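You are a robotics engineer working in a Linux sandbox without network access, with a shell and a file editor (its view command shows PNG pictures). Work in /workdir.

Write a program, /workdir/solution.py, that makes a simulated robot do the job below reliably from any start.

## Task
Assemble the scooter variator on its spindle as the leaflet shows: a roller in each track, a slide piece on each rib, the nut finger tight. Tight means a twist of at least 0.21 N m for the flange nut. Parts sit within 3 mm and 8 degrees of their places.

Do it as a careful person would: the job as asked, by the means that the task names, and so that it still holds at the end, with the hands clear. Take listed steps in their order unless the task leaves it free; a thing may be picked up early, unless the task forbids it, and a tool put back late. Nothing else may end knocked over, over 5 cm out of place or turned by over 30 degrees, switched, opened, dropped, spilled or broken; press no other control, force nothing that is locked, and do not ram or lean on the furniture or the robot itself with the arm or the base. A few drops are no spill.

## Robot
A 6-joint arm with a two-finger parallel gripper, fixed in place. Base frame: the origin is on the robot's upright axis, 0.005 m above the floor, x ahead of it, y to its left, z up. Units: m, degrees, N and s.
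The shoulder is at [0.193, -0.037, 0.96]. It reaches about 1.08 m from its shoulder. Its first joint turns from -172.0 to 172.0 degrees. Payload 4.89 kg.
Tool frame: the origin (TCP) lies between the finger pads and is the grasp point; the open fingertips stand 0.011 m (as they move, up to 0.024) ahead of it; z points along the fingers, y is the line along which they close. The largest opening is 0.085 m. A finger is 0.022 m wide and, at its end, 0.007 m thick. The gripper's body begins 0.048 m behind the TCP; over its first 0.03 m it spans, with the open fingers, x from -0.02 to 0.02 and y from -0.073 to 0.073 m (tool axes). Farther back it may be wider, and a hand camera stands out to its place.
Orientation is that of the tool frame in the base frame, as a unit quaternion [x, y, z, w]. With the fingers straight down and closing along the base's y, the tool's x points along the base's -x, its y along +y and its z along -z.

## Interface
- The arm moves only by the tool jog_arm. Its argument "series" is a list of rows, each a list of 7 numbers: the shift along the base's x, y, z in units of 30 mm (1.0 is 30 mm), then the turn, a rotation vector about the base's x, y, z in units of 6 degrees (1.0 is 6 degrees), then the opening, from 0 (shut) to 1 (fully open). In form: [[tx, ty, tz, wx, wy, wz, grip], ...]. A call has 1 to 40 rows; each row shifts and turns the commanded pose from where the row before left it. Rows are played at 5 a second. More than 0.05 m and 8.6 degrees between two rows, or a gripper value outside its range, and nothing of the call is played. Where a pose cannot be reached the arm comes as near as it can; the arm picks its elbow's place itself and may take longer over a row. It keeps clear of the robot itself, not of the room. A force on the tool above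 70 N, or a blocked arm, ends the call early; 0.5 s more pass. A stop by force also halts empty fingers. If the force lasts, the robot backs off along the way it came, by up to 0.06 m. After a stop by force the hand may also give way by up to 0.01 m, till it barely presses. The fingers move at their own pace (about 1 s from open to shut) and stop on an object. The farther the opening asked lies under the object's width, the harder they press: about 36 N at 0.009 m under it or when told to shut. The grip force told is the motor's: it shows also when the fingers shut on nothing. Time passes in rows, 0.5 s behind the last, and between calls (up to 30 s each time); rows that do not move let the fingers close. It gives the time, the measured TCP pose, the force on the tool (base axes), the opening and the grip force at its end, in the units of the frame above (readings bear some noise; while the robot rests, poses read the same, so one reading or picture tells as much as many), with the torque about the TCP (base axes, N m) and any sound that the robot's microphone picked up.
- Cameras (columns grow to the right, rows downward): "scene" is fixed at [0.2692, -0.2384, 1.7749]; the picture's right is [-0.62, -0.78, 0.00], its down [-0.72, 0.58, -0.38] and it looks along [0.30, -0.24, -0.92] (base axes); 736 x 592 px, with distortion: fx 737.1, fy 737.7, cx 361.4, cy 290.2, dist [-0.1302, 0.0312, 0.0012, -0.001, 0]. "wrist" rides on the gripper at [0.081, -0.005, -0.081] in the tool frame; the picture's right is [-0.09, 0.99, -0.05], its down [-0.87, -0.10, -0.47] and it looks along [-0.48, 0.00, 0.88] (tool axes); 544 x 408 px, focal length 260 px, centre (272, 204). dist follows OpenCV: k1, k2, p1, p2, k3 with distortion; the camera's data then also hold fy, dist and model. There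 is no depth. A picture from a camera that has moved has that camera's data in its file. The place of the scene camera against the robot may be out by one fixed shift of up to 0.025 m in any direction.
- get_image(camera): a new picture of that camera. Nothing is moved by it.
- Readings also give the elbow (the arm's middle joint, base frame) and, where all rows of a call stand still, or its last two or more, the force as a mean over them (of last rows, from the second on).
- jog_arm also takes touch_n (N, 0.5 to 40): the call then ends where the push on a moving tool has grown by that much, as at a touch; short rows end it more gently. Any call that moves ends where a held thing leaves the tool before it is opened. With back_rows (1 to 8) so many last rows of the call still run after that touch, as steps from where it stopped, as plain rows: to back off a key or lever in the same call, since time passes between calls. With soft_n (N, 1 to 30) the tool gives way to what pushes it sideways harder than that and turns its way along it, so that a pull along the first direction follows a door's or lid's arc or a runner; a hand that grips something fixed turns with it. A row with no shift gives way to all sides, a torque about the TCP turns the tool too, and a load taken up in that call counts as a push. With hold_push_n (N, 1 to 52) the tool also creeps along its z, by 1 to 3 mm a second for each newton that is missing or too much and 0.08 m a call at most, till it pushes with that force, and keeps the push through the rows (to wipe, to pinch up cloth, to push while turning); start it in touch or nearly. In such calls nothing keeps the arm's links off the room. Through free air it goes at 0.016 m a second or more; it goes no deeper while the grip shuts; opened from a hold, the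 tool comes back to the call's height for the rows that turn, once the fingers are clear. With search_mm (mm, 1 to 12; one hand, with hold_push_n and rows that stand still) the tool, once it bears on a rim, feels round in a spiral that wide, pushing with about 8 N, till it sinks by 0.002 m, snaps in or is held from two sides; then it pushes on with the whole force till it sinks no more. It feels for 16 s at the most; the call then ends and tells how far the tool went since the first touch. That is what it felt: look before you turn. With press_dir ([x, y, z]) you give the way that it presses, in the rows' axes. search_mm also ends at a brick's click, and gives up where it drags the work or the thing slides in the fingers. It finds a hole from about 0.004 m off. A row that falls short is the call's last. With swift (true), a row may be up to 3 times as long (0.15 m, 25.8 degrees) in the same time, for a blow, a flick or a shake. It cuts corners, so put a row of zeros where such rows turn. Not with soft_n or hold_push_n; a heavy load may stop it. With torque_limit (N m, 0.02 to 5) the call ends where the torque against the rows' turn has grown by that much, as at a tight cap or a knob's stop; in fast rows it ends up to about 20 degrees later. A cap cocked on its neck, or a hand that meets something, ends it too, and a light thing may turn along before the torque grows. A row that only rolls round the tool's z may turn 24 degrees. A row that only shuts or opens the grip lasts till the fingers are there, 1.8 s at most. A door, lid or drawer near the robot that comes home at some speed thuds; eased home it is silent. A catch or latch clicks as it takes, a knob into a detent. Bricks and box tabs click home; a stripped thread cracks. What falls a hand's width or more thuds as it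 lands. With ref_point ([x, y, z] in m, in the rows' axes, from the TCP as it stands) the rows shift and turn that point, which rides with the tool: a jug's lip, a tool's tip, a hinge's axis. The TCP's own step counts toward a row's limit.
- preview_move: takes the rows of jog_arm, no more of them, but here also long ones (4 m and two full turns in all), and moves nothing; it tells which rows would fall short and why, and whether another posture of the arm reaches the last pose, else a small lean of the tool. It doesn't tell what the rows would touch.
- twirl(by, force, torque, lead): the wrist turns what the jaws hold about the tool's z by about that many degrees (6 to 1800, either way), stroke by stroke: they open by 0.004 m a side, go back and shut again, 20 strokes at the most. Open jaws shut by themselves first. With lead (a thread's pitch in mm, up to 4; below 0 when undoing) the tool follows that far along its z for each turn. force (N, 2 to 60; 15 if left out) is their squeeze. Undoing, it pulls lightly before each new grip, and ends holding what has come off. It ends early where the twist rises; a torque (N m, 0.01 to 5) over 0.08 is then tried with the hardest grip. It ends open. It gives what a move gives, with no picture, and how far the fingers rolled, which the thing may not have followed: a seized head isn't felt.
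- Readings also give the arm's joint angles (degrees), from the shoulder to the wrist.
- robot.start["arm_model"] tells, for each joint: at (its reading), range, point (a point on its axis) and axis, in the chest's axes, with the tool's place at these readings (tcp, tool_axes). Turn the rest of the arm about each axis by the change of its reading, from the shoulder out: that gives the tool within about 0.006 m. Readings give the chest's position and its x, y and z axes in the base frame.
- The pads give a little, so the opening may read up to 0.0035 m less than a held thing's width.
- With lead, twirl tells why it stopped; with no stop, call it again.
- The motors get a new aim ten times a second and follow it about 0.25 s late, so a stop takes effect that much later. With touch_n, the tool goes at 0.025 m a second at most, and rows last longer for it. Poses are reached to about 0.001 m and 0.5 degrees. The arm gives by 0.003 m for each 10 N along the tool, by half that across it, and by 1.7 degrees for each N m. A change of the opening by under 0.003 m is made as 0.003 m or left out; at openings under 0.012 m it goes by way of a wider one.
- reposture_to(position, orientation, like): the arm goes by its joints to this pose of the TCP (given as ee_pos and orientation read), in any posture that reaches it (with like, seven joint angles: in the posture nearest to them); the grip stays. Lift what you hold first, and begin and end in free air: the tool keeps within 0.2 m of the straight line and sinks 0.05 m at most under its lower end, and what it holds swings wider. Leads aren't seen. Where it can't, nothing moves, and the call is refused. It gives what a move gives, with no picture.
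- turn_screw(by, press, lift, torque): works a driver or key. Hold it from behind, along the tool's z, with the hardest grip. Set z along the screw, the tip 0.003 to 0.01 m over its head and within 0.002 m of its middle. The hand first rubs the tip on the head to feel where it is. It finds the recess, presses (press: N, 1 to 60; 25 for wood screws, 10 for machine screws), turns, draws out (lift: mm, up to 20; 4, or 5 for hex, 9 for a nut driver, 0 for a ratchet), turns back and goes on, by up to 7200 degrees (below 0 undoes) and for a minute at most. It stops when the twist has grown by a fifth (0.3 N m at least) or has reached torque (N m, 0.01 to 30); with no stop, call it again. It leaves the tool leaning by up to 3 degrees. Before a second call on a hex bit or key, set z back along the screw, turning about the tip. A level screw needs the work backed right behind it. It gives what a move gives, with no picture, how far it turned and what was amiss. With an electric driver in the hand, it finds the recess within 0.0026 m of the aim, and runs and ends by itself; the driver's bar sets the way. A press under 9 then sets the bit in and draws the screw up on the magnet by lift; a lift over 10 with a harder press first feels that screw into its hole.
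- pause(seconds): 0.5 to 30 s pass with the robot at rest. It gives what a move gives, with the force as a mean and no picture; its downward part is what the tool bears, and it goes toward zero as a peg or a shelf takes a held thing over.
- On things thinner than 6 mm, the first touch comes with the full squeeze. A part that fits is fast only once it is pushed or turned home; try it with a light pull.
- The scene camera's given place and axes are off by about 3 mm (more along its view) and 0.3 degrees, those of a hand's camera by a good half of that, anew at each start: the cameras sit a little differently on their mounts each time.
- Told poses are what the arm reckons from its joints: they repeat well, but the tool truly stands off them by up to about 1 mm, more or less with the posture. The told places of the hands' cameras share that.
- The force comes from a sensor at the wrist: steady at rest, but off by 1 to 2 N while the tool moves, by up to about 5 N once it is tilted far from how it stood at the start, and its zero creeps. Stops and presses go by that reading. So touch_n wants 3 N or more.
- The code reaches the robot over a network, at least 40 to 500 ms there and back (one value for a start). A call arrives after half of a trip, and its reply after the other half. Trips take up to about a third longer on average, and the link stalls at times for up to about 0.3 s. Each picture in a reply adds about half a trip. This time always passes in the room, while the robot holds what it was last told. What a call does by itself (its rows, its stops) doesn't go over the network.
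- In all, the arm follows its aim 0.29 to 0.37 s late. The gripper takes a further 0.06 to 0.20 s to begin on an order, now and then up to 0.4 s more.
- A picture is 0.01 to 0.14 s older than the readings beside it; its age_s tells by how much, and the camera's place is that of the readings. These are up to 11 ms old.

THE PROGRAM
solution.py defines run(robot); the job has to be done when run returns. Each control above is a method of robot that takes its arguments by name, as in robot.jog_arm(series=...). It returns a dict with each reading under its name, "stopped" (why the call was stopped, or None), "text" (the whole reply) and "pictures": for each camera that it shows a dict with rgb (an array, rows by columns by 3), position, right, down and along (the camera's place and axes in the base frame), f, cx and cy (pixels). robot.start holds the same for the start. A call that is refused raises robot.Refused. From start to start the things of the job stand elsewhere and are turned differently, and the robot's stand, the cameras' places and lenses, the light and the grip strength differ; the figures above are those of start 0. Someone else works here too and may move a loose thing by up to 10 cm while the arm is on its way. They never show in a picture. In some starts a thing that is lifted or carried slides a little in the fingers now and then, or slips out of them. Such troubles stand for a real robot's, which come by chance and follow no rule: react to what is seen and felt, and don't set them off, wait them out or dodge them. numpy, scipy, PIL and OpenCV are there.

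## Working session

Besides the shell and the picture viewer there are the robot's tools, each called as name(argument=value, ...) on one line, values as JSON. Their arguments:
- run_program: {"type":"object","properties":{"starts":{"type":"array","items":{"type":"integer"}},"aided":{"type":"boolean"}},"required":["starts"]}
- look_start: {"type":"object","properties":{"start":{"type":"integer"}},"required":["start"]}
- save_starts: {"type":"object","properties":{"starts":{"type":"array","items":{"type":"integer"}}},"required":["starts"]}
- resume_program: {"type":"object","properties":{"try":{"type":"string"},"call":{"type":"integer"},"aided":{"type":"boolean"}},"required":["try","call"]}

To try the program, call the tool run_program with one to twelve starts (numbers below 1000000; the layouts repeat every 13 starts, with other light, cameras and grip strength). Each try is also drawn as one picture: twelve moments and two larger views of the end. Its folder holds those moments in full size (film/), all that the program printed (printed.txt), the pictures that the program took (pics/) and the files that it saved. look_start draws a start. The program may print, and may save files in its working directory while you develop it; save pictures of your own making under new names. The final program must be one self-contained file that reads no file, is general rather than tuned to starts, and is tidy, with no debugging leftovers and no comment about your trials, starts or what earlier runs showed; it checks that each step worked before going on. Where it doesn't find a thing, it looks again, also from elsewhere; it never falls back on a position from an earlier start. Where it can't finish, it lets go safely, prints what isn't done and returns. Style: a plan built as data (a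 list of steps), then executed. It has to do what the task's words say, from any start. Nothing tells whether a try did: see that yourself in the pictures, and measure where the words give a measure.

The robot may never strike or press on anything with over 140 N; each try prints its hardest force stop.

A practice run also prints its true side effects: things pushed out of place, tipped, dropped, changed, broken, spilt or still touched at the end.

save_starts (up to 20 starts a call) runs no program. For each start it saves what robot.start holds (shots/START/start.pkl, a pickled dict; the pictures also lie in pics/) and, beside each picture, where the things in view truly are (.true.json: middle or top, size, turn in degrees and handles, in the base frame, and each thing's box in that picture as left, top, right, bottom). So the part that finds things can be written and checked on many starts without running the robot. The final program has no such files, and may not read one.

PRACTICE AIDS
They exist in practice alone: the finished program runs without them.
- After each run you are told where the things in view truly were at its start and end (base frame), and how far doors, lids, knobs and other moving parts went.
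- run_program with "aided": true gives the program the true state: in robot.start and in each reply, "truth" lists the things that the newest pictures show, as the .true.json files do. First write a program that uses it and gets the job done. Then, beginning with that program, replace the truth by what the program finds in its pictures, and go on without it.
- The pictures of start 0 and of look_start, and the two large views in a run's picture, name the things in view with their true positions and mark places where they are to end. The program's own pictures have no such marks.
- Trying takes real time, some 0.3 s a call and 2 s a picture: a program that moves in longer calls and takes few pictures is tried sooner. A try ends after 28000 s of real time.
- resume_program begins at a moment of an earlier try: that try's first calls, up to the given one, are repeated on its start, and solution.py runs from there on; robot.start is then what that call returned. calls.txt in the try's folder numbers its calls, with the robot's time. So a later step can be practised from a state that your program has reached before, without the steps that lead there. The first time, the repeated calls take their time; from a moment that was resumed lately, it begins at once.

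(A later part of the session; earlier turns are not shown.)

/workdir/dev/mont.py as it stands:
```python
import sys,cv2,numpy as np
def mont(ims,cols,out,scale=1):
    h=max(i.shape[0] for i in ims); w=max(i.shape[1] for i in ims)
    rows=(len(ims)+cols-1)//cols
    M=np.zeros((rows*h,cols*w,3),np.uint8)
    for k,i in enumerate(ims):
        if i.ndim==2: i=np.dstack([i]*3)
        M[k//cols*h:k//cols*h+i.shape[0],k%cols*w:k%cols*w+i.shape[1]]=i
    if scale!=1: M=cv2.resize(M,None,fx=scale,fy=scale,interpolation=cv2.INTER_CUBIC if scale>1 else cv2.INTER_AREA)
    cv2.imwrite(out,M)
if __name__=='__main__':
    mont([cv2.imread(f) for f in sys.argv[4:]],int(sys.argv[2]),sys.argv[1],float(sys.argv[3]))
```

View /workdir/v/a.png

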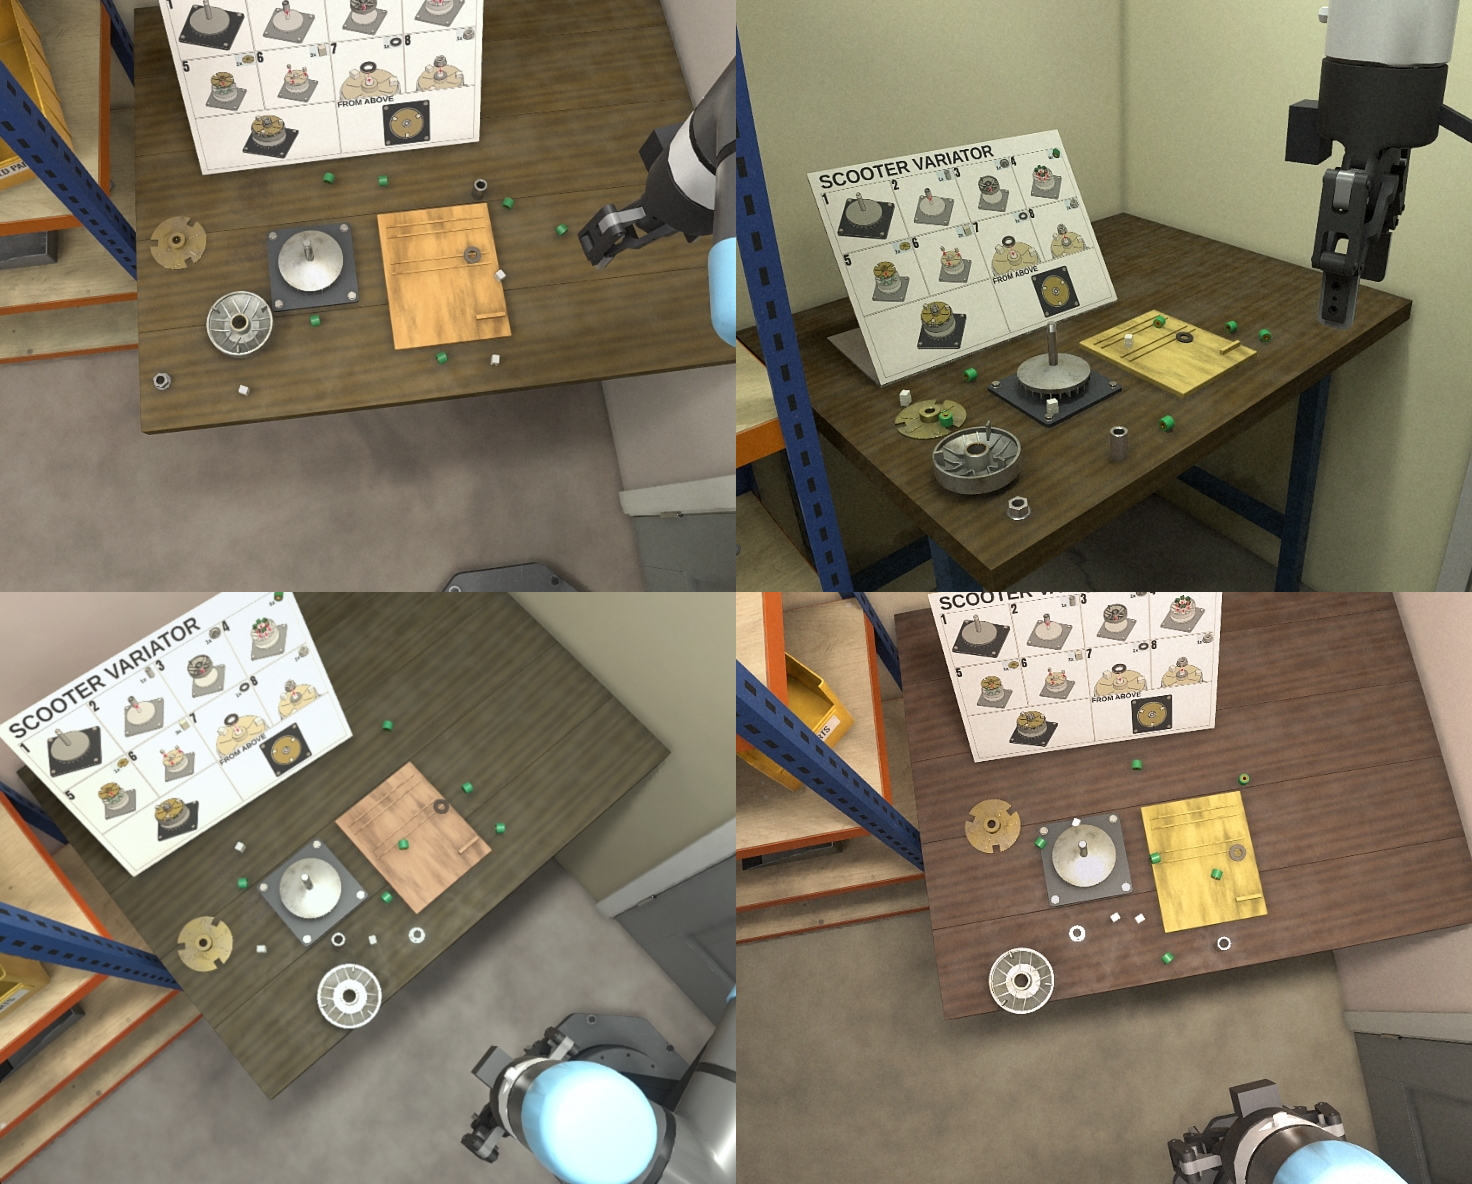

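View /workdir/v/b.png

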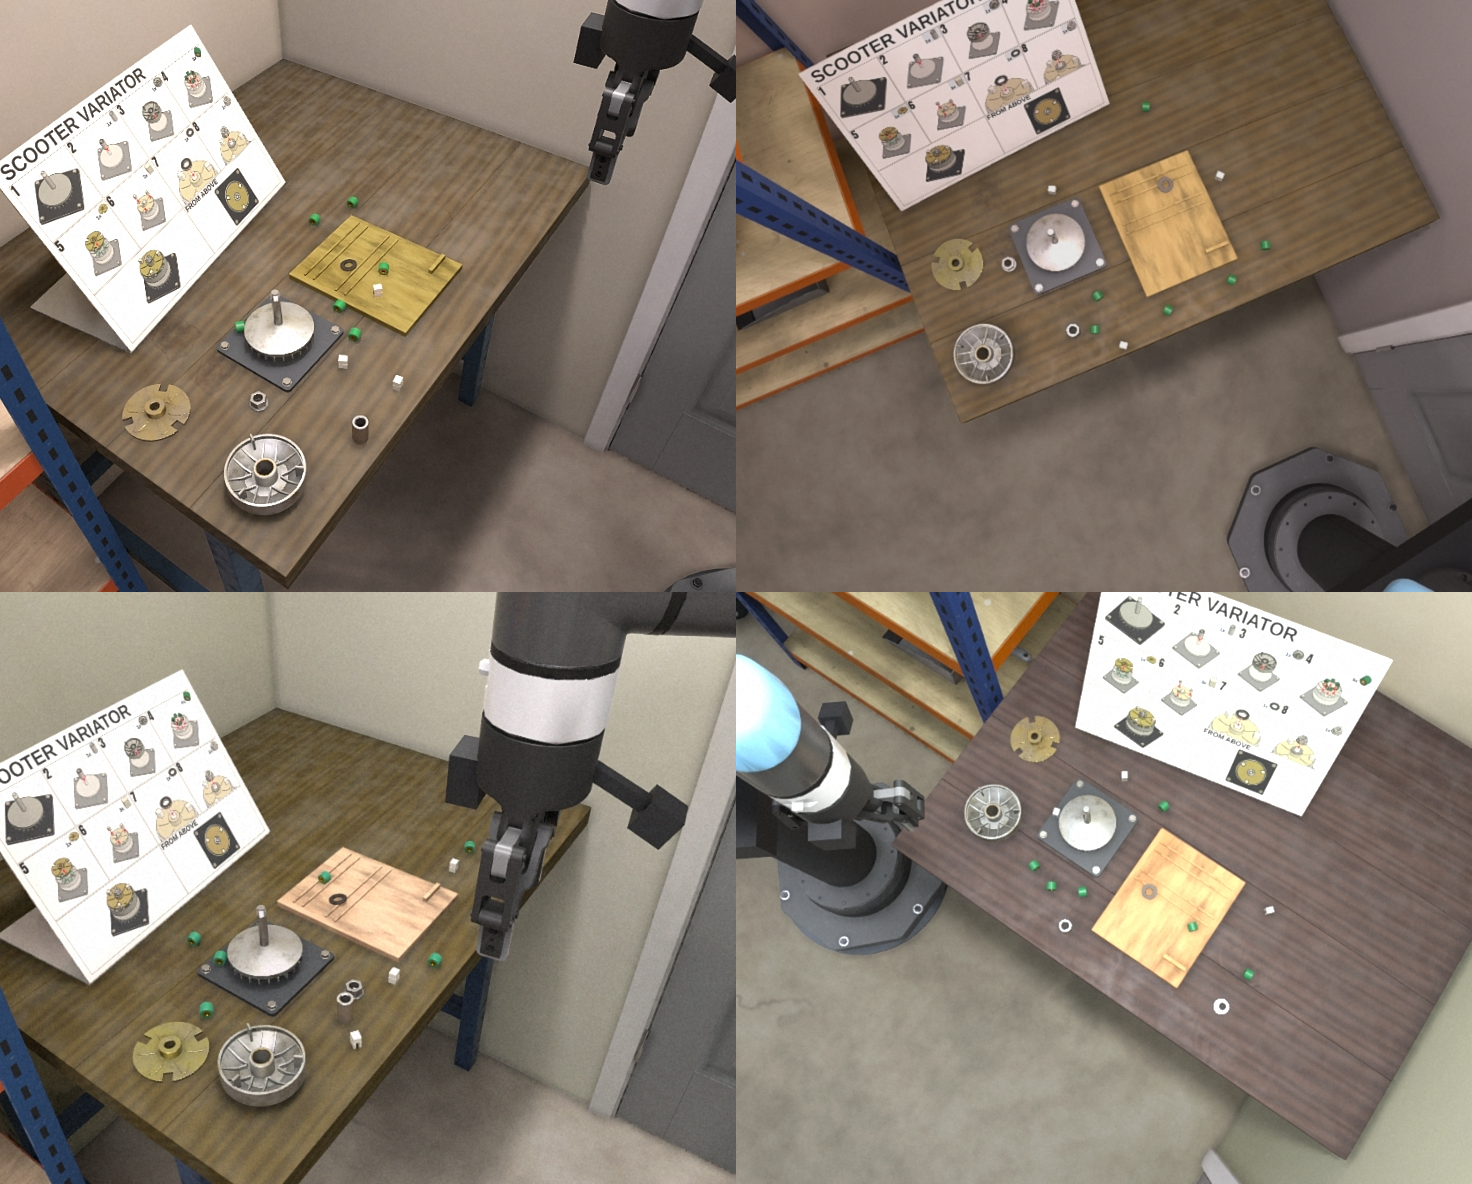

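View /workdir/v/c.png

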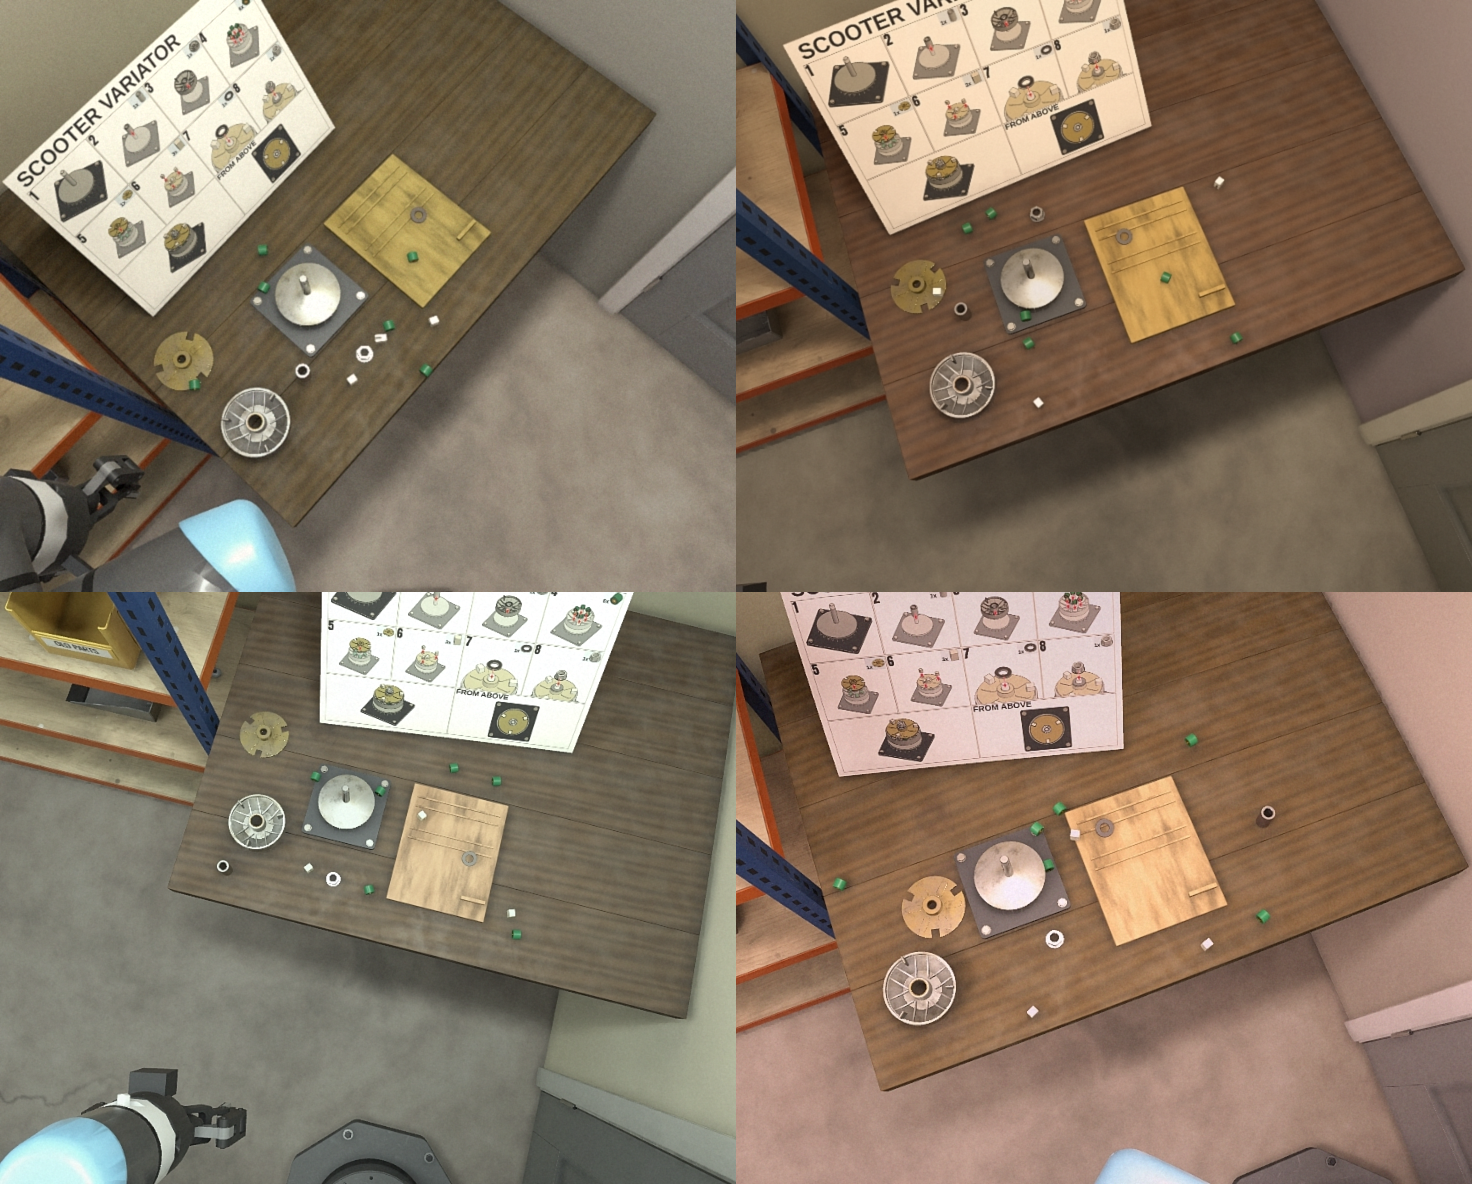

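View /workdir/v/d.png

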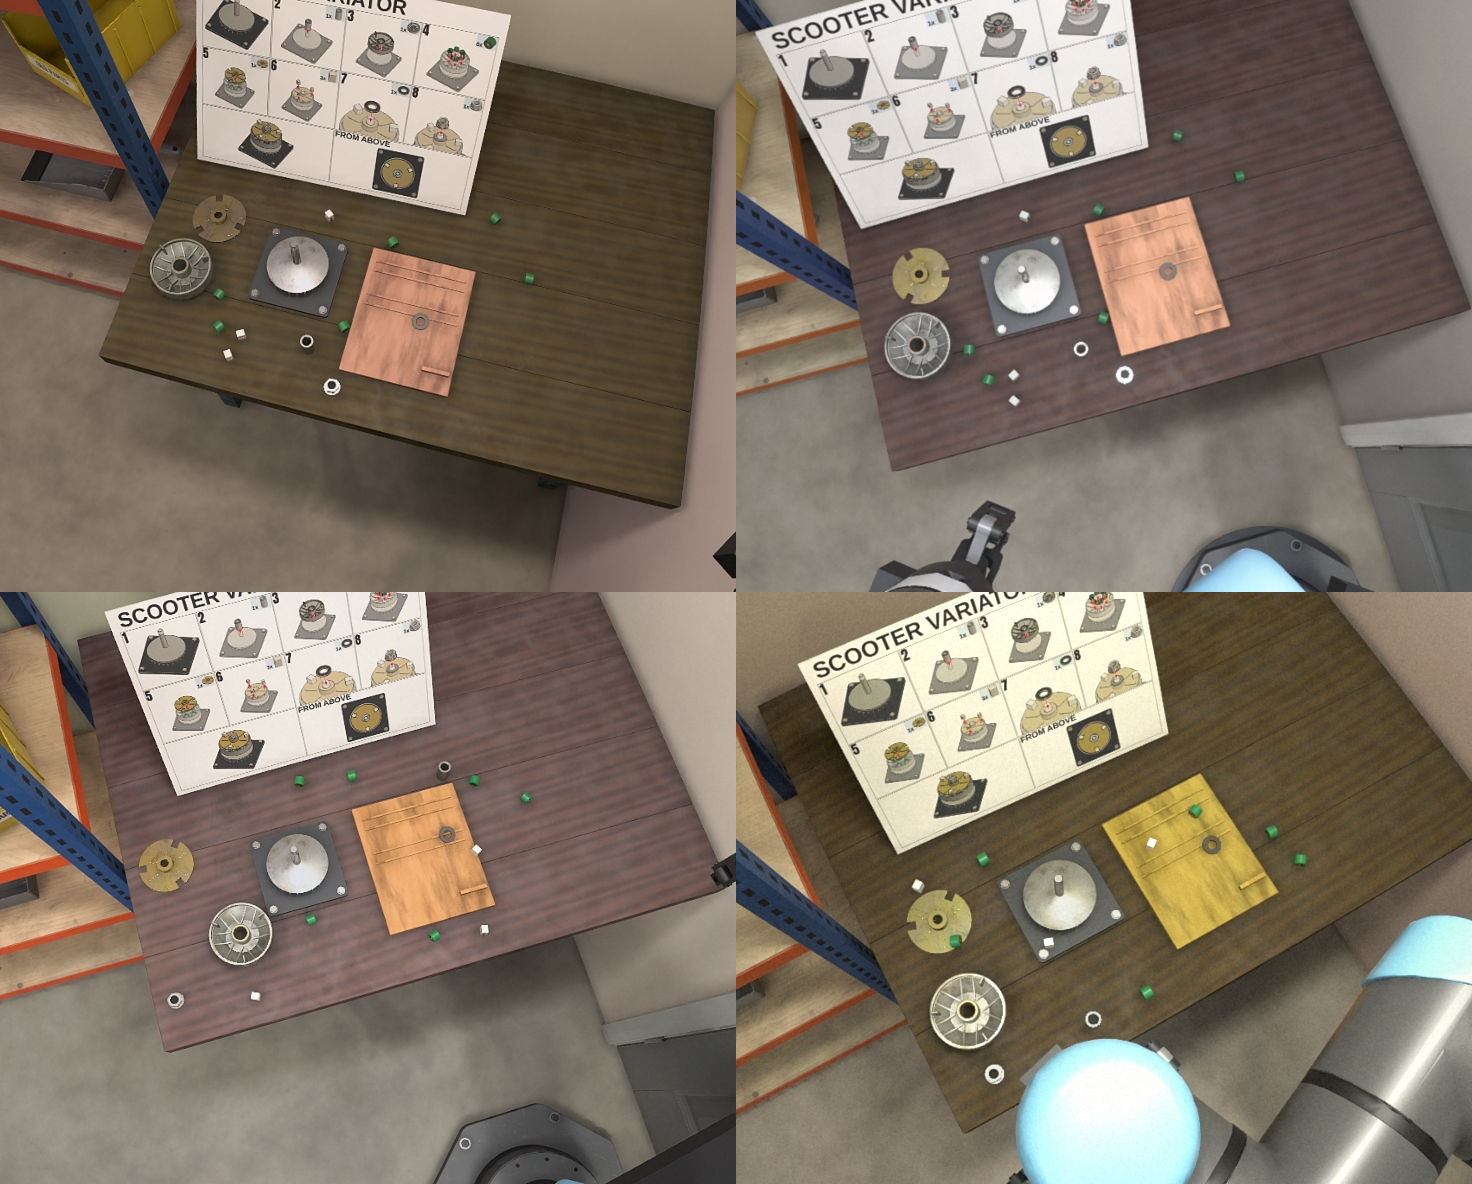

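```bash
cd /workdir; python3 - <<'E'
import pickle,json,numpy as np
for s in list(range(4,13)):
    t=json.load(open(f'shots/{s}/pics/000_scene.true.json'))['things']
    print(s)
    for x in t: print(' ',x['name'].split()[-1][:4],*x['centre'],'|',*[int(round(a*1000)) for a in x['size']],'|',int(x['yaw']),x['tilt'],x['foot_top_z'][0], [k for k in x if k not in('name','centre','size','yaw','tilt','foot_top_z','box')] or '')
E
```

```text
4
  bush 0.62 0.097 0.758 | 20 20 35 | 99 0 0.741 
  pull 0.633 0.399 0.761 | 96 96 40 | -140 0 0.741 
  roll 0.725 0.079 0.759 | 16 13 16 | 56 0 0.751 
  roll 0.77 0.164 0.759 | 16 13 16 | 6 6 0.75 
  roll 0.925 0.155 0.749 | 16 13 16 | -106 0 0.741 
  roll 0.865 -0.005 0.747 | 16 13 16 | 53 90 0.741 
  roll 0.619 0.181 0.749 | 16 13 16 | -61 0 0.741 
  roll 0.833 0.33 0.755 | 16 13 16 | -138 0 0.747 
  plat 0.88 0.398 0.748 | 87 87 14 | -92 0 0.741 
  piec 0.686 0.208 0.749 | 12 10 17 | -70 0 0.741 
  piec 0.85 0.269 0.755 | 12 10 17 | -34 0 0.747 
  piec 0.696 0.244 0.749 | 12 10 17 | 109 0 0.741 
  wash 0.751 0.037 0.754 | 26 26 3 | -99 10 0.75 
  nut 0.686 0.305 0.747 | 25 25 13 | -3 0 0.741 
5
  bush 0.72 0.281 0.751 | 19 19 34 | -45 0 0.734 
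  pull 0.784 0.385 0.753 | 92 92 38 | -64 0 0.734 
  roll 0.848 0.114 0.742 | 15 12 15 | 0 0 0.734 
  roll 0.804 0.148 0.742 | 15 12 15 | 11 0 0.734 
  roll 0.945 -0.092 0.742 | 15 12 15 | 176 0 0.734 
  roll 0.942 0.216 0.747 | 15 12 15 | 133 0 0.74 
  roll 0.976 -0.026 0.742 | 15 12 15 | 4 0 0.734 
  roll 0.825 0.027 0.752 | 15 12 15 | 23 0 0.744 
  plat 0.959 0.374 0.741 | 84 84 13 | -95 0 0.734 
  piec 0.794 0.196 0.742 | 11 10 16 | 25 0 0.734 
  piec 0.716 0.192 0.742 | 11 10 16 | -86 0 0.734 
  piec 0.811 0.07 0.752 | 11 10 16 | 38 0 0.744 
  wash 0.875 0.041 0.747 | 25 25 3 | -117 7 0.744 
  nut 0.855 0.3 0.74 | 24 24 12 | 28 0 0.734 
6
  bush 0.717 0.271 0.764 | 19 19 34 | -63 0 0.747 
  pull 0.754 0.411 0.766 | 93 93 39 | 13 0 0.747 
  roll 0.686 -0.066 0.755 | 15 13 15 | 65 0 0.747 
  roll 0.748 0.211 0.755 | 15 13 15 | 94 52 0.744 
  roll 0.989 -0.016 0.755 | 15 13 15 | -35 52 0.744 
  roll 0.673 0.125 0.755 | 15 13 15 | -59 52 0.744 
  roll 0.665 0.011 0.755 | 15 13 15 | 128 52 0.744 
  roll 0.703 0.241 0.755 | 15 13 15 | -120 52 0.744 
  plat 0.907 0.385 0.754 | 84 84 14 | -102 0 0.747 
  piec 0.659 0.214 0.755 | 12 10 16 | -134 0 0.747 
  piec 0.823 -0.061 0.755 | 12 10 16 | -144 0 0.747 
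  piec 0.938 0.19 0.755 | 12 10 16 | -126 0 0.747 
  wash 0.853 0.026 0.761 | 25 25 3 | -76 11 0.756 
  nut 0.865 0.311 0.753 | 24 24 13 | 120 0 0.747 
7
  bush 0.684 0.228 0.751 | 19 19 34 | -46 0 0.734 
  pull 0.73 0.341 0.754 | 93 93 39 | 169 0 0.734 
  roll 0.62 0.099 0.742 | 15 13 15 | -2 0 0.734 
  roll 0.818 0.015 0.752 | 15 13 15 | -10 54 0.741 
  roll 0.656 -0.16 0.742 | 15 13 15 | -165 30 0.731 
  roll 0.835 0.293 0.742 | 15 13 15 | 35 30 0.731 
  roll 0.92 0.195 0.742 | 15 13 15 | 1 30 0.731 
  roll 0.865 0.216 0.748 | 15 13 15 | 18 0 0.74 
  plat 0.84 0.358 0.741 | 85 85 14 | -30 0 0.734 
  piec 0.656 0.259 0.742 | 12 10 17 | 134 0 0.734 
  piec 0.663 -0.104 0.742 | 12 10 17 | -94 0 0.734 
  piec 0.656 0.147 0.742 | 12 10 17 | -94 0 0.734 
  wash 0.782 0.046 0.748 | 25 25 3 | -114 10 0.744 
  nut 0.692 0.186 0.74 | 24 24 13 | -144 0 0.734 
8
  bush 0.315 0.598 0.752 | 19 19 33 | -74 0 0.735 
  pull 0.123 0.493 0.754 | 90 90 38 | 177 0 0.735 
  roll 0.212 0.553 0.743 | 15 12 15 | -59 0 0.735 
  roll 0.128 0.768 0.743 | 15 12 15 | 38 45 0.732 
  roll 0.247 0.579 0.743 | 15 12 15 | -94 45 0.732 
  roll 0.406 0.875 0.743 | 15 12 15 | 148 45 0.732 
  roll 0.329 0.794 0.753 | 15 12 15 | -76 0 0.745 
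  roll 0.259 0.627 0.743 | 15 12 15 | 5 45 0.732 
  plat -0.007 0.565 0.742 | 82 82 13 | 37 0 0.735 
  piec 0.129 0.594 0.749 | 11 9 16 | -21 0 0.741 
  piec 0.072 0.708 0.743 | 11 9 16 | 178 0 0.735 
  piec 0.31 0.919 0.743 | 11 9 16 | -80 0 0.735 
  wash 0.268 0.732 0.749 | 24 24 3 | 40 10 0.745 
  nut 0.452 0.829 0.742 | 24 24 12 | 164 0 0.735 
9
  bush 0.54 -0.319 0.767 | 20 20 34 | 90 0 0.75 
  pull 0.542 -0.225 0.769 | 94 94 39 | 127 0 0.75 
  roll 0.67 -0.376 0.763 | 16 13 16 | -167 0 0.756 
  roll 0.648 -0.206 0.76 | 16 13 16 | 48 0 0.753 
  roll 0.533 -0.554 0.767 | 16 13 16 | -126 0 0.76 
  roll 0.494 -0.452 0.757 | 16 13 16 | 57 0 0.75 
  roll 0.714 -0.419 0.757 | 16 13 16 | 136 30 0.747 
  roll 0.411 -0.436 0.758 | 16 13 16 | 2 56 0.747 
  plat 0.688 -0.221 0.757 | 85 85 14 | -91 0 0.75 
  piec 0.448 -0.5 0.758 | 12 10 17 | 62 0 0.75 
  piec 0.491 -0.43 0.756 | 12 10 17 | 46 90 0.75 
  piec 0.482 -0.358 0.758 | 12 10 17 | 75 0 0.75 
  wash 0.571 -0.613 0.763 | 25 25 3 | -73 10 0.759 
  nut 0.495 -0.399 0.756 | 24 24 13 | -112 0 0.75 
10
  bush 0.771 0.212 0.758 | 19 19 33 | 152 0 0.742 
  pull 0.664 0.215 0.76 | 90 90 37 | -13 0 0.742 
  roll 0.903 0.204 0.749 | 15 12 15 | -160 0 0.742 
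  roll 0.695 -0.17 0.749 | 15 12 15 | 114 72 0.74 
  roll 0.791 -0.081 0.759 | 15 12 15 | -30 0 0.752 
  roll 0.923 0.167 0.749 | 15 12 15 | -144 71 0.74 
  roll 0.756 0.124 0.755 | 15 12 15 | 96 0 0.747 
  roll 0.718 0.123 0.749 | 15 12 15 | -152 72 0.74 
  plat 0.821 0.28 0.748 | 81 81 13 | -76 0 0.742 
  piec 0.805 0.249 0.752 | 11 9 16 | 86 0 0.744 
  piec 0.937 -0.181 0.75 | 11 9 16 | 135 0 0.742 
  piec 0.631 0.114 0.75 | 11 9 16 | -145 0 0.742 
  wash 0.862 -0.028 0.755 | 24 24 3 | -111 9 0.751 
  nut 0.916 0.099 0.748 | 23 23 12 | 25 0 0.742 
11
  bush 0.749 0.264 0.76 | 19 19 33 | -64 0 0.743 
  pull 0.825 0.216 0.762 | 91 91 38 | -106 0 0.743 
  roll 0.934 -0.104 0.751 | 15 12 15 | -168 0 0.743 
  roll 0.887 0.018 0.756 | 15 12 15 | -122 0 0.749 
  roll 0.909 0.125 0.756 | 15 12 15 | -110 0 0.749 
  roll 0.658 -0.206 0.751 | 15 12 15 | 179 0 0.743 
  roll 0.914 -0.175 0.751 | 15 12 15 | 4 0 0.743 
  roll 0.723 0.031 0.751 | 15 12 15 | 107 0 0.743 
  plat 0.986 0.217 0.75 | 83 83 13 | -103 0 0.743 
  piec 0.692 -0.197 0.751 | 11 10 16 | 6 0 0.743 
  piec 0.755 0.13 0.751 | 11 10 16 | 129 0 0.743 
  piec 0.846 -0.051 0.761 | 11 10 16 | -142 0 0.753 
  wash 0.778 -0.129 0.756 | 25 25 3 | -120 8 0.753 
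  nut 0.739 0.09 0.749 | 24 24 12 | 112 0 0.743 
12
  bush 0.762 -0.033 0.766 | 20 20 34 | -61 0 0.749 
  pull 0.705 0.481 0.768 | 94 94 39 | 100 0 0.749 
  roll 0.909 0.014 0.756 | 16 13 16 | -167 0 0.749 
  roll 0.636 0.026 0.756 | 16 13 16 | 21 45 0.745 
  roll 0.877 0.226 0.756 | 16 13 16 | 108 45 0.745 
  roll 0.883 0.544 0.756 | 16 13 16 | 49 45 0.745 
  roll 0.857 0.266 0.767 | 16 13 16 | 119 0 0.759 
  roll 0.804 0.271 0.762 | 16 13 16 | -89 0 0.754 
  plat 0.809 0.434 0.755 | 85 85 14 | -103 0 0.749 
  piec 0.83 0.221 0.767 | 12 10 17 | 60 0 0.759 
  piec 0.628 0.356 0.757 | 12 10 17 | 115 0 0.749 
  piec 0.629 0.112 0.757 | 12 10 17 | -73 0 0.749 
  wash 0.827 0.179 0.763 | 25 25 3 | -62 11 0.758 
  nut 0.709 0.296 0.755 | 24 24 13 | -163 0 0.749 
```

save_starts(starts=[20,21,22,23,24,25,1300,1301,1302,1303,1304,1305,1306,1307,1308,1309,1310,1311,1312,130009])

```text
shots/20: start.pkl, pics/000_scene.true.json, pics/000_wrist.true.json
shots/21: start.pkl, pics/000_scene.true.json, pics/000_wrist.true.json
shots/22: start.pkl, pics/000_scene.true.json, pics/000_wrist.true.json
shots/23: start.pkl, pics/000_scene.true.json, pics/000_wrist.true.json
shots/24: start.pkl, pics/000_scene.true.json, pics/000_wrist.true.json
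shots/25: start.pkl, pics/000_scene.true.json, pics/000_wrist.true.json
shots/1300: start.pkl, pics/000_scene.true.json, pics/000_wrist.true.json
shots/1301: start.pkl, pics/000_scene.true.json, pics/000_wrist.true.json
shots/1302: start.pkl, pics/000_scene.true.json, pics/000_wrist.true.json
shots/1303: start.pkl, pics/000_scene.true.json, pics/000_wrist.true.json
shots/1304: start.pkl, pics/000_scene.true.json, pics/000_wrist.true.json
shots/1305: start.pkl, pics/000_scene.true.json, pics/000_wrist.true.json
shots/1306: start.pkl, pics/000_scene.true.json, pics/000_wrist.true.json
shots/1307: start.pkl, pics/000_scene.true.json, pics/000_wrist.true.json
shots/1308: start.pkl, pics/000_scene.true.json, pics/000_wrist.true.json
shots/1309: start.pkl, pics/000_scene.true.json, pics/000_wrist.true.json
shots/1310: start.pkl, pics/000_scene.true.json, pics/000_wrist.true.json
shots/1311: start.pkl, pics/000_scene.true.json, pics/000_wrist.true.json
shots/1312: start.pkl, pics/000_scene.true.json, pics/000_wrist.true.json
shots/130009: start.pkl, pics/000_scene.true.json, pics/000_wrist.true.json
```

```bash
cd /workdir; python3 - <<'E'
import pickle,json,numpy as np,os
S=sorted(int(s) for s in os.listdir('shots'))
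for s in S:
    if s<13: continue
    t=json.load(open(f'shots/{s}/pics/000_scene.true.json'))['things']
    t0=json.load(open(f'shots/{s%13}/pics/000_scene.true.json'))['things']
    d=pickle.load(open(f'shots/{s}/start.pkl','rb'))
    o=[]
    if len(t)==len(t0):
      for a,b in zip(t,t0):
        dd=np.array(a['centre'])-b['centre']
        if np.abs(dd).max()>0.0025 or abs(a['yaw']-b['yaw'])>3 or a['size']!=b['size']: o.append((a['name'][-6:],(dd*1000).round().tolist(),a['yaw']-b['yaw'],a['tilt']))
    print(s,s%13,len(t),d['ee_pos'],d['pictures']['wrist']['f'],o)
E
python3 - <<'E'
import cv2
from dev.mont import mont
a=cv2.imread('shots/2/pics/000_scene.png')[110:540,50:560]
cv2.imwrite('v/a.png',cv2.resize(a,None,fx=3,fy=3,interpolation=cv2.INTER_CUBIC))
E
```

```text
13 0 14 [0.5679, -0.122, 1.1164] 248.2 [('roller', [-3.0, 5.0, 0.0], 190.0, 120)]
14 1 14 [0.4531, -0.2512, 1.0373] 269.0 [('roller', [-3.0, -3.0, 0.0], 0.0, 52)]
15 2 14 [0.5791, 0.2122, 1.1084] 234.1 [('roller', [-12.0, 2.0, 1.0], 121.0, 111), ('washer', [3.0, -1.0, 0.0], 1.0, 10)]
16 3 14 [0.4538, -0.078, 1.0316] 220.0 []
17 4 14 [0.4628, 0.2188, 1.076] 223.0 [('roller', [34.0, -4.0, 2.0], -62.0, 37), (' piece', [3.0, -11.0, 0.0], -4.0, 0)]
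18 5 14 [0.557, 0.0641, 1.0215] 271.1 []
19 6 14 [0.4246, -0.2122, 1.0653] 221.8 [('washer', [-3.0, 0.0, -1.0], 0.0, 10)]
20 7 14 [0.4554, 0.3487, 1.0707] 242.5 [('washer', [-4.0, 0.0, 0.0], 1.0, 12)]
21 8 15 [-0.0833, 0.7715, 1.0939] 253.1 []
22 9 14 [0.5389, -0.155, 1.137] 227.7 [('roller', [3.0, 0.0, 0.0], 0.0, 38), (' piece', [10.0, 9.0, 2.0], -18.0, 0)]
23 10 14 [0.4156, 0.2181, 1.0698] 263.7 []
24 11 14 [0.534, 0.1688, 1.0774] 260.7 []
25 12 14 [0.5607, 0.0135, 1.1024] 258.2 []
1300 0 14 [0.1414, -0.4459, 1.0408] 219.5 [('roller', [-2.0, 10.0, 0.0], 189.0, 150)]
1301 1 14 [0.3752, -0.2232, 1.0856] 259.9 [('roller', [-3.0, 0.0, 0.0], 0.0, 51)]
1302 2 14 [0.5504, -0.2128, 1.0581] 266.3 [('roller', [-7.0, -4.0, 2.0], -23.0, 60)]
1303 3 14 [0.5444, 0.1355, 1.0851] 230.1 []
1304 4 14 [0.5585, 0.0487, 1.0559] 240.2 [('roller', [13.0, -46.0, 2.0], 30.0, 92)]
1305 5 14 [0.4388, 0.4118, 1.0941] 241.3 []
1306 6 14 [0.4138, -0.2324, 1.0282] 220.2 []
1307 7 14 [0.5794, -0.1579, 1.0532] 267.2 [('washer', [-4.0, 0.0, 0.0], 1.0, 12)]
1308 8 15 [-0.2108, 0.7466, 1.0431] 273.3 []
1309 9 15 [0.5426, -0.3134, 1.1142] 253.8 []
1310 10 14 [0.4389, 0.2354, 1.0969] 237.8 []
1311 11 14 [0.5588, 0.0476, 1.0498] 255.9 []
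1312 12 14 [0.298, 0.3852, 1.0934] 250.5 []
130009 9 14 [0.5539, 0.0839, 1.029] 268.8 [('roller', [3.0, 0.0, 0.0], 0.0, 38), (' piece', [-5.0, 10.0, 0.0], 66.0, 90)]
```

View /workdir/v/a.png

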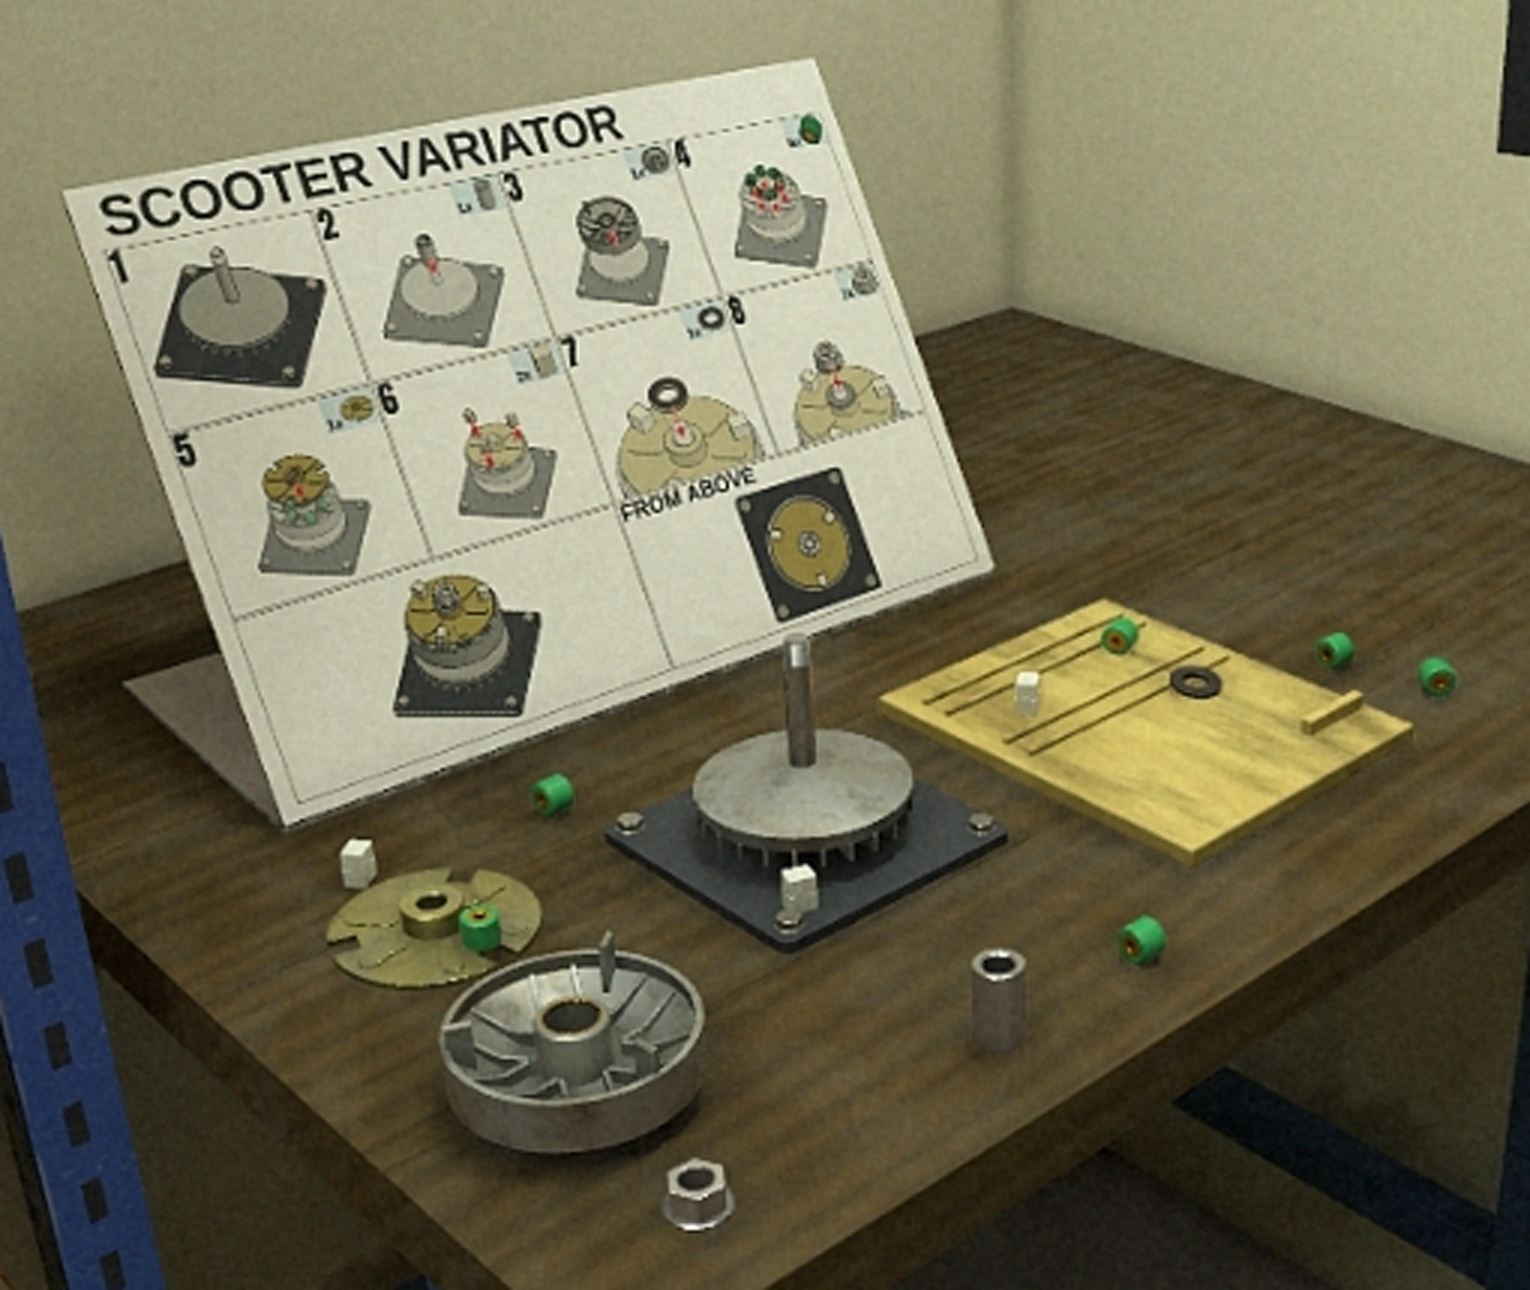

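```bash
cd /workdir; python3 - <<'E'
import json
for s in (21,1308,1309):
    t=json.load(open(f'shots/{s}/pics/000_scene.true.json'))['things']
    print([x for x in t if x['name'].split()[-1] not in('bush','pulley','roller','plate','piece','washer','nut')])
E
cat > dev/base0.py <<'E'
import numpy as np, cv2, pickle, os, time
from scipy.spatial.transform import Rotation as Rot
DOWN=Rot.from_quat([0,1,0,0])
def ori(yaw,pitch=0.0):
    return Rot.from_euler('z',yaw,degrees=True)*Rot.from_euler('y',pitch,degrees=True)*DOWN
class Arm:
    def __init__(s,robot):
        s.r=robot; s.last=robot.start
        s.p=np.array(s.last['ee_pos'],float); s.R=Rot.from_quat(s.last['orientation']); s.g=min(1,s.last['opening']/0.085)
        s.shots=[]
    def rows(s,p,R,g,step=0.045,turn=8.0):
        d=np.array(p)-s.p; w=(R*s.R.inv()).as_rotvec(degrees=True)
        n=int(max(1,np.ceil(np.linalg.norm(d)/step),np.ceil(np.linalg.norm(w)/turn)))
        s.p=np.array(p,float); s.R=R; s.g=g
        return [[*(d/n/0.03),*(w/n/6),g] for _ in range(n)]
    def move(s,p=None,R=None,g=None,step=0.045,settle=1,**kw):
        rows=s.rows(s.p if p is None else p,s.R if R is None else R,s.g if g is None else g,step)
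        rows+=[[0,0,0,0,0,0,s.g]]*settle
        for i in range(0,len(rows),40):
            s.last=s.r.jog_arm(series=[[float(x) for x in r] for r in rows[i:i+40]],**kw)
            if s.last['stopped']:
                print('stopped',s.last['stopped'])
                s.p=np.array(s.last['ee_pos'],float); break
        return s.last
    def shot(s,tag=''):
        r=s.r.get_image(camera='wrist')
        d=dict(r); d['tag']=tag; d['arm']={k:v for k,v in s.last.items() if k!='pictures'}; d['cmd']=(s.p.copy(),s.R.as_quat())
        s.shots.append(d); return r
    def save(s):
        pickle.dump(s.shots,open('shots.pkl','wb'))
E
cat dev/base0.py > solution.py; cat >> solution.py <<'E'
def run(robot):
    print(os.getcwd(), os.listdir('.'))
    a=Arm(robot)
    T=robot.start['truth']
    print(type(T), T if not isinstance(T,list) else T[0])
    if isinstance(T,dict): T=T.get('things') or T['scene']
    if isinstance(T,dict): T=T['things']
    g=lambda n:[t for t in T if n in t['name']]
    t0=time.time()
    r=a.move([0.55,-0.35,1.0],ori(-45))
    print(r['text'],list(r.keys()),list(r['pictures']),time.time()-t0)
    r=a.shot('over'); print(r['text'],list(r.keys()),time.time()-t0)
    for n in ('pulley','plate','piece','washer','nut','bush'):
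        for t in g(n):
            c=np.array(t['centre'])
            for yaw in (-45,-135) if n in('piece','pulley') else (-45,):
                a.move([a.p[0],a.p[1],0.9])
                a.move([c[0],c[1],0.9],ori(yaw))
                r=a.move([c[0],c[1],0.815])
                print(n,a.p,r['ee_pos'],r['clock'],r['joint angles'],time.time()-t0)
                a.shot(n)
    a.move([a.p[0],a.p[1],0.95])
    a.move([0.62,-0.39,0.95],ori(-45)); a.shot('spindle')
    a.move([0.62,-0.39,0.88],ori(-45)); a.shot('spindle')
    a.move([0.66,-0.43,0.98],ori(-45,-25)); a.shot('leaflet')
    a.move([0.74,-0.51,0.96],ori(-45,-25)); a.shot('leaflet')
    a.save()
E
```

```text
[{'name': 'scooter variator leaflet', 'centre': [-0.014, 0.854, 0.862], 'size': [0.401, 0.184, 0.253], 'yaw': 63.0, 'tilt': 0, 'foot_top_z': [0.735, 0.989], 'box': [231, -22, 520, 156]}]
[{'name': 'scooter variator leaflet', 'centre': [-0.014, 0.854, 0.862], 'size': [0.401, 0.184, 0.253], 'yaw': 63.0, 'tilt': 0, 'foot_top_z': [0.735, 0.989], 'box': [0, 35, 306, 369]}]
[{'name': 'scooter variator leaflet', 'centre': [0.863, -0.443, 0.879], 'size': [0.409, 0.188, 0.258], 'yaw': -90.0, 'tilt': 0, 'foot_top_z': [0.75, 1.008], 'box': [365, -2, 716, 324]}]
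```

run_program(starts=[9], aided=true)

```text
start 9: the program ran to its end; ended at 91 s after 59 calls; force stops 0; side effects: none; picture: runs/003_start9/film.png
truly, at the start (base frame, m): steel drive bush middle [0.54, -0.319, 0.767], turned 90.0 degrees; sliding pulley middle [0.542, -0.225, 0.769], turned 127.0 degrees; green roller middle [0.67, -0.376, 0.763], turned -167.0 degrees; green roller middle [0.648, -0.206, 0.76], turned 48.0 degrees; green roller middle [0.533, -0.554, 0.767], turned -126.0 degrees; green roller middle [0.494, -0.452, 0.757], turned 57.0 degrees; green roller middle [0.714, -0.419, 0.757], turned 136.0 degrees; green roller middle [0.411, -0.436, 0.758], turned 2.0 degrees; gold ramp plate middle [0.688, -0.221, 0.757], turned -91.0 degrees; white slide piece middle [0.448, -0.5, 0.758], turned 62.0 degrees; white slide piece middle [0.491, -0.43, 0.756], turned 46.0 degrees; white slide piece middle [0.482, -0.358, 0.758], turned 75.0 degrees; black thrust washer middle [0.571, -0.613, 0.763], turned -73.0 degrees; flange nut middle [0.495, -0.399, 0.756], turned -112.0 degrees
truly, at the end (base frame, m): steel drive bush middle [0.54, -0.319, 0.767], turned 90.0 degrees; sliding pulley middle [0.542, -0.225, 0.769], turned 127.0 degrees; green roller middle [0.67, -0.376, 0.763], turned -167.0 degrees; green roller middle [0.648, -0.206, 0.76], turned 48.0 degrees; gold ramp plate middle [0.688, -0.221, 0.757], turned -91.0 degrees; white slide piece middle [0.482, -0.358, 0.758], turned 75.0 degrees; black thrust washer middle [0.571, -0.613, 0.763], turned -73.0 degrees; scooter variator leaflet middle [0.863, -0.442, 0.879], turned -90.0 degrees
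/workdir/runs/003_start9 ['.link', 'solution.py', 'printed.txt', 'pics']
<class 'list'> {'name': 'steel drive bush', 'centre': [0.54, -0.319, 0.767], 'size': [0.02, 0.02, 0.034], 'yaw': 90.0, 'tilt': 0, 'foot_top_z': [0.75, 0.784]}
clock: 2.4
ee_pos: [0.5503, -0.3509, 1.0002]
orientation: [0.383, 0.924, 0.002, 0.0]
ft_force: [-0.4, -0.1, 0.2]
wrist_torque: [0.02, -0.06, 0.0]
opening: 0.0853
grasp_force: 0.1
joint angles: [-48.5, 16.0, 0.0, 92.8, 108.6, 89.8, -3.5]
elbow: [0.143, -0.083, 1.3689]
joints allow a turn about the tool's z of: [170.0, -170.0]
chest position: [-0.0, -0.0001, 0.9599]
chest axes: [[1.0, -0.0001, 0.0], [0.0001, 1.0, 0.0], [0.0, 0.0, 1.0]] ['stopped', 'text', 'clock', 'ee_pos', 'orientation', 'ft_force', 'wrist_torque', 'opening', 'grasp_force', 'joint angles', 'elbow', "joints allow a turn about the tool's z of", 'chest position', 'chest axes', 'truth', 'pictures'] [] 0.8366363048553467
taken ['stopped', 'text', 'taken', 'truth', 'pictures'] 1.440030574798584
pulley [ 0.542 -0.225  0.815] [0.542, -0.2244, 0.8152] 7.6 [-39.6, 21.9, 0.0, 117.4, 139.3, 89.9, 5.4] 3.631035804748535
pulley [ 0.542 -0.225  0.815] [0.5425, -0.2249, 0.8153] 14.5 [-39.5, 22.0, 0.0, 117.2, 139.2, 90.0, 95.5] 7.150376796722412
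plate [ 0.688 -0.221  0.815] [0.6883, -0.2213, 0.8152] 21.4 [-31.1, 35.8, 0.0, 93.4, 129.2, 89.8, 13.9] 11.054770469665527
piece [ 0.448 -0.5    0.815] [0.4479, -0.5003, 0.8151] 27.9 [-64.4, 32.4, 0.0, 99.6, 131.9, 90.0, -19.5] 14.080960750579834
piece [ 0.448 -0.5    0.815] [0.4482, -0.5004, 0.8156] 34.8 [-64.4, 32.3, 0.0, 99.5, 131.8, 90.0, 70.5] 17.11329936981201
piece [ 0.491 -0.43   0.815] [0.4913, -0.4307, 0.8157] 41.6 [-57.6, 29.8, 0.0, 104.0, 134.1, 90.2, -12.4] 20.65793228149414
piece [ 0.491 -0.43   0.815] [0.4914, -0.4307, 0.8155] 48.5 [-57.6, 29.8, 0.0, 104.0, 133.9, 90.1, 77.4] 23.528807640075684
piece [ 0.482 -0.358  0.815] [0.4817, -0.358, 0.8152] 55.5 [-54.4, 24.1, 0.0, 113.8, 138.1, 90.0, -9.3] 26.507370948791504
piece [ 0.482 -0.358  0.815] [0.4817, -0.358, 0.8155] 62.4 [-54.3, 24.1, 0.0, 113.7, 137.7, 90.2, 80.5] 29.429669618606567
washer [ 0.571 -0.613  0.815] [0.5703, -0.6127, 0.8152] 69.3 [-59.8, 51.3, 0.0, 64.2, 115.7, 90.2, -14.7] 32.2445433139801
nut [ 0.495 -0.399  0.815] [0.494, -0.3986, 0.8152] 75.0 [-55.6, 27.8, 0.0, 107.6, 135.6, 90.2, -10.5] 34.817970514297485
bush [ 0.54  -0.319  0.815] [0.5393, -0.319, 0.8155] 80.1 [-47.0, 26.4, 0.0, 109.9, 136.5, 90.2, -1.9] 37.30354857444763
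```

```bash
cd /workdir; ls runs/003_start9 runs/003_start9/pics; head -8 runs/003_start9/calls.txt; cd runs/003_start9/pics; F=($(ls *wrist.png)); echo ${F[@]}; cat ${F[1]%.png}.json; python3 ../../../dev/mont.py /workdir/v/a.png 2 1.7 ${F[@]:1:4};  python3 ../../../dev/mont.py /workdir/v/b.png 2 1.7 ${F[@]:13:4}
```

```text
runs/003_start9:
calls.txt
film
film.png
pics
printed.txt
shots.pkl
solution.py

runs/003_start9/pics:
000_scene.json
000_scene.png
000_wrist.json
000_wrist.png
002_wrist.json
002_wrist.png
007_wrist.json
007_wrist.png
012_wrist.json
012_wrist.png
017_wrist.json
017_wrist.png
022_wrist.json
022_wrist.png
027_wrist.json
027_wrist.png
032_wrist.json
032_wrist.png
037_wrist.json
037_wrist.png
042_wrist.json
042_wrist.png
047_wrist.json
047_wrist.png
052_wrist.json
052_wrist.png
057_wrist.json
057_wrist.png
062_wrist.json
062_wrist.png
066_wrist.json
066_wrist.png
068_wrist.json
068_wrist.png
070_wrist.json
070_wrist.png
073_wrist.json
073_wrist.png
1 2.4 s jog_arm
2 2.7 s get_image
3 4.5 s jog_arm
4 6.2 s jog_arm
5 7.6 s jog_arm
6 7.9 s get_image
7 9.6 s jog_arm
8 13.1 s jog_arm
000_wrist.png 002_wrist.png 007_wrist.png 012_wrist.png 017_wrist.png 022_wrist.png 027_wrist.png 032_wrist.png 037_wrist.png 042_wrist.png 047_wrist.png 052_wrist.png 057_wrist.png 062_wrist.png 066_wrist.png 068_wrist.png 070_wrist.png 073_wrist.png
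{"position": [0.4984, -0.2961, 1.0843], "right": [0.7122, 0.6996, 0.0596], "down": [0.6286, -0.6731, 0.3898], "along": [0.3128, -0.2402, -0.919], "f": 253.9, "cx": 272.0, "cy": 204.0, "age_s": 0.04}
```

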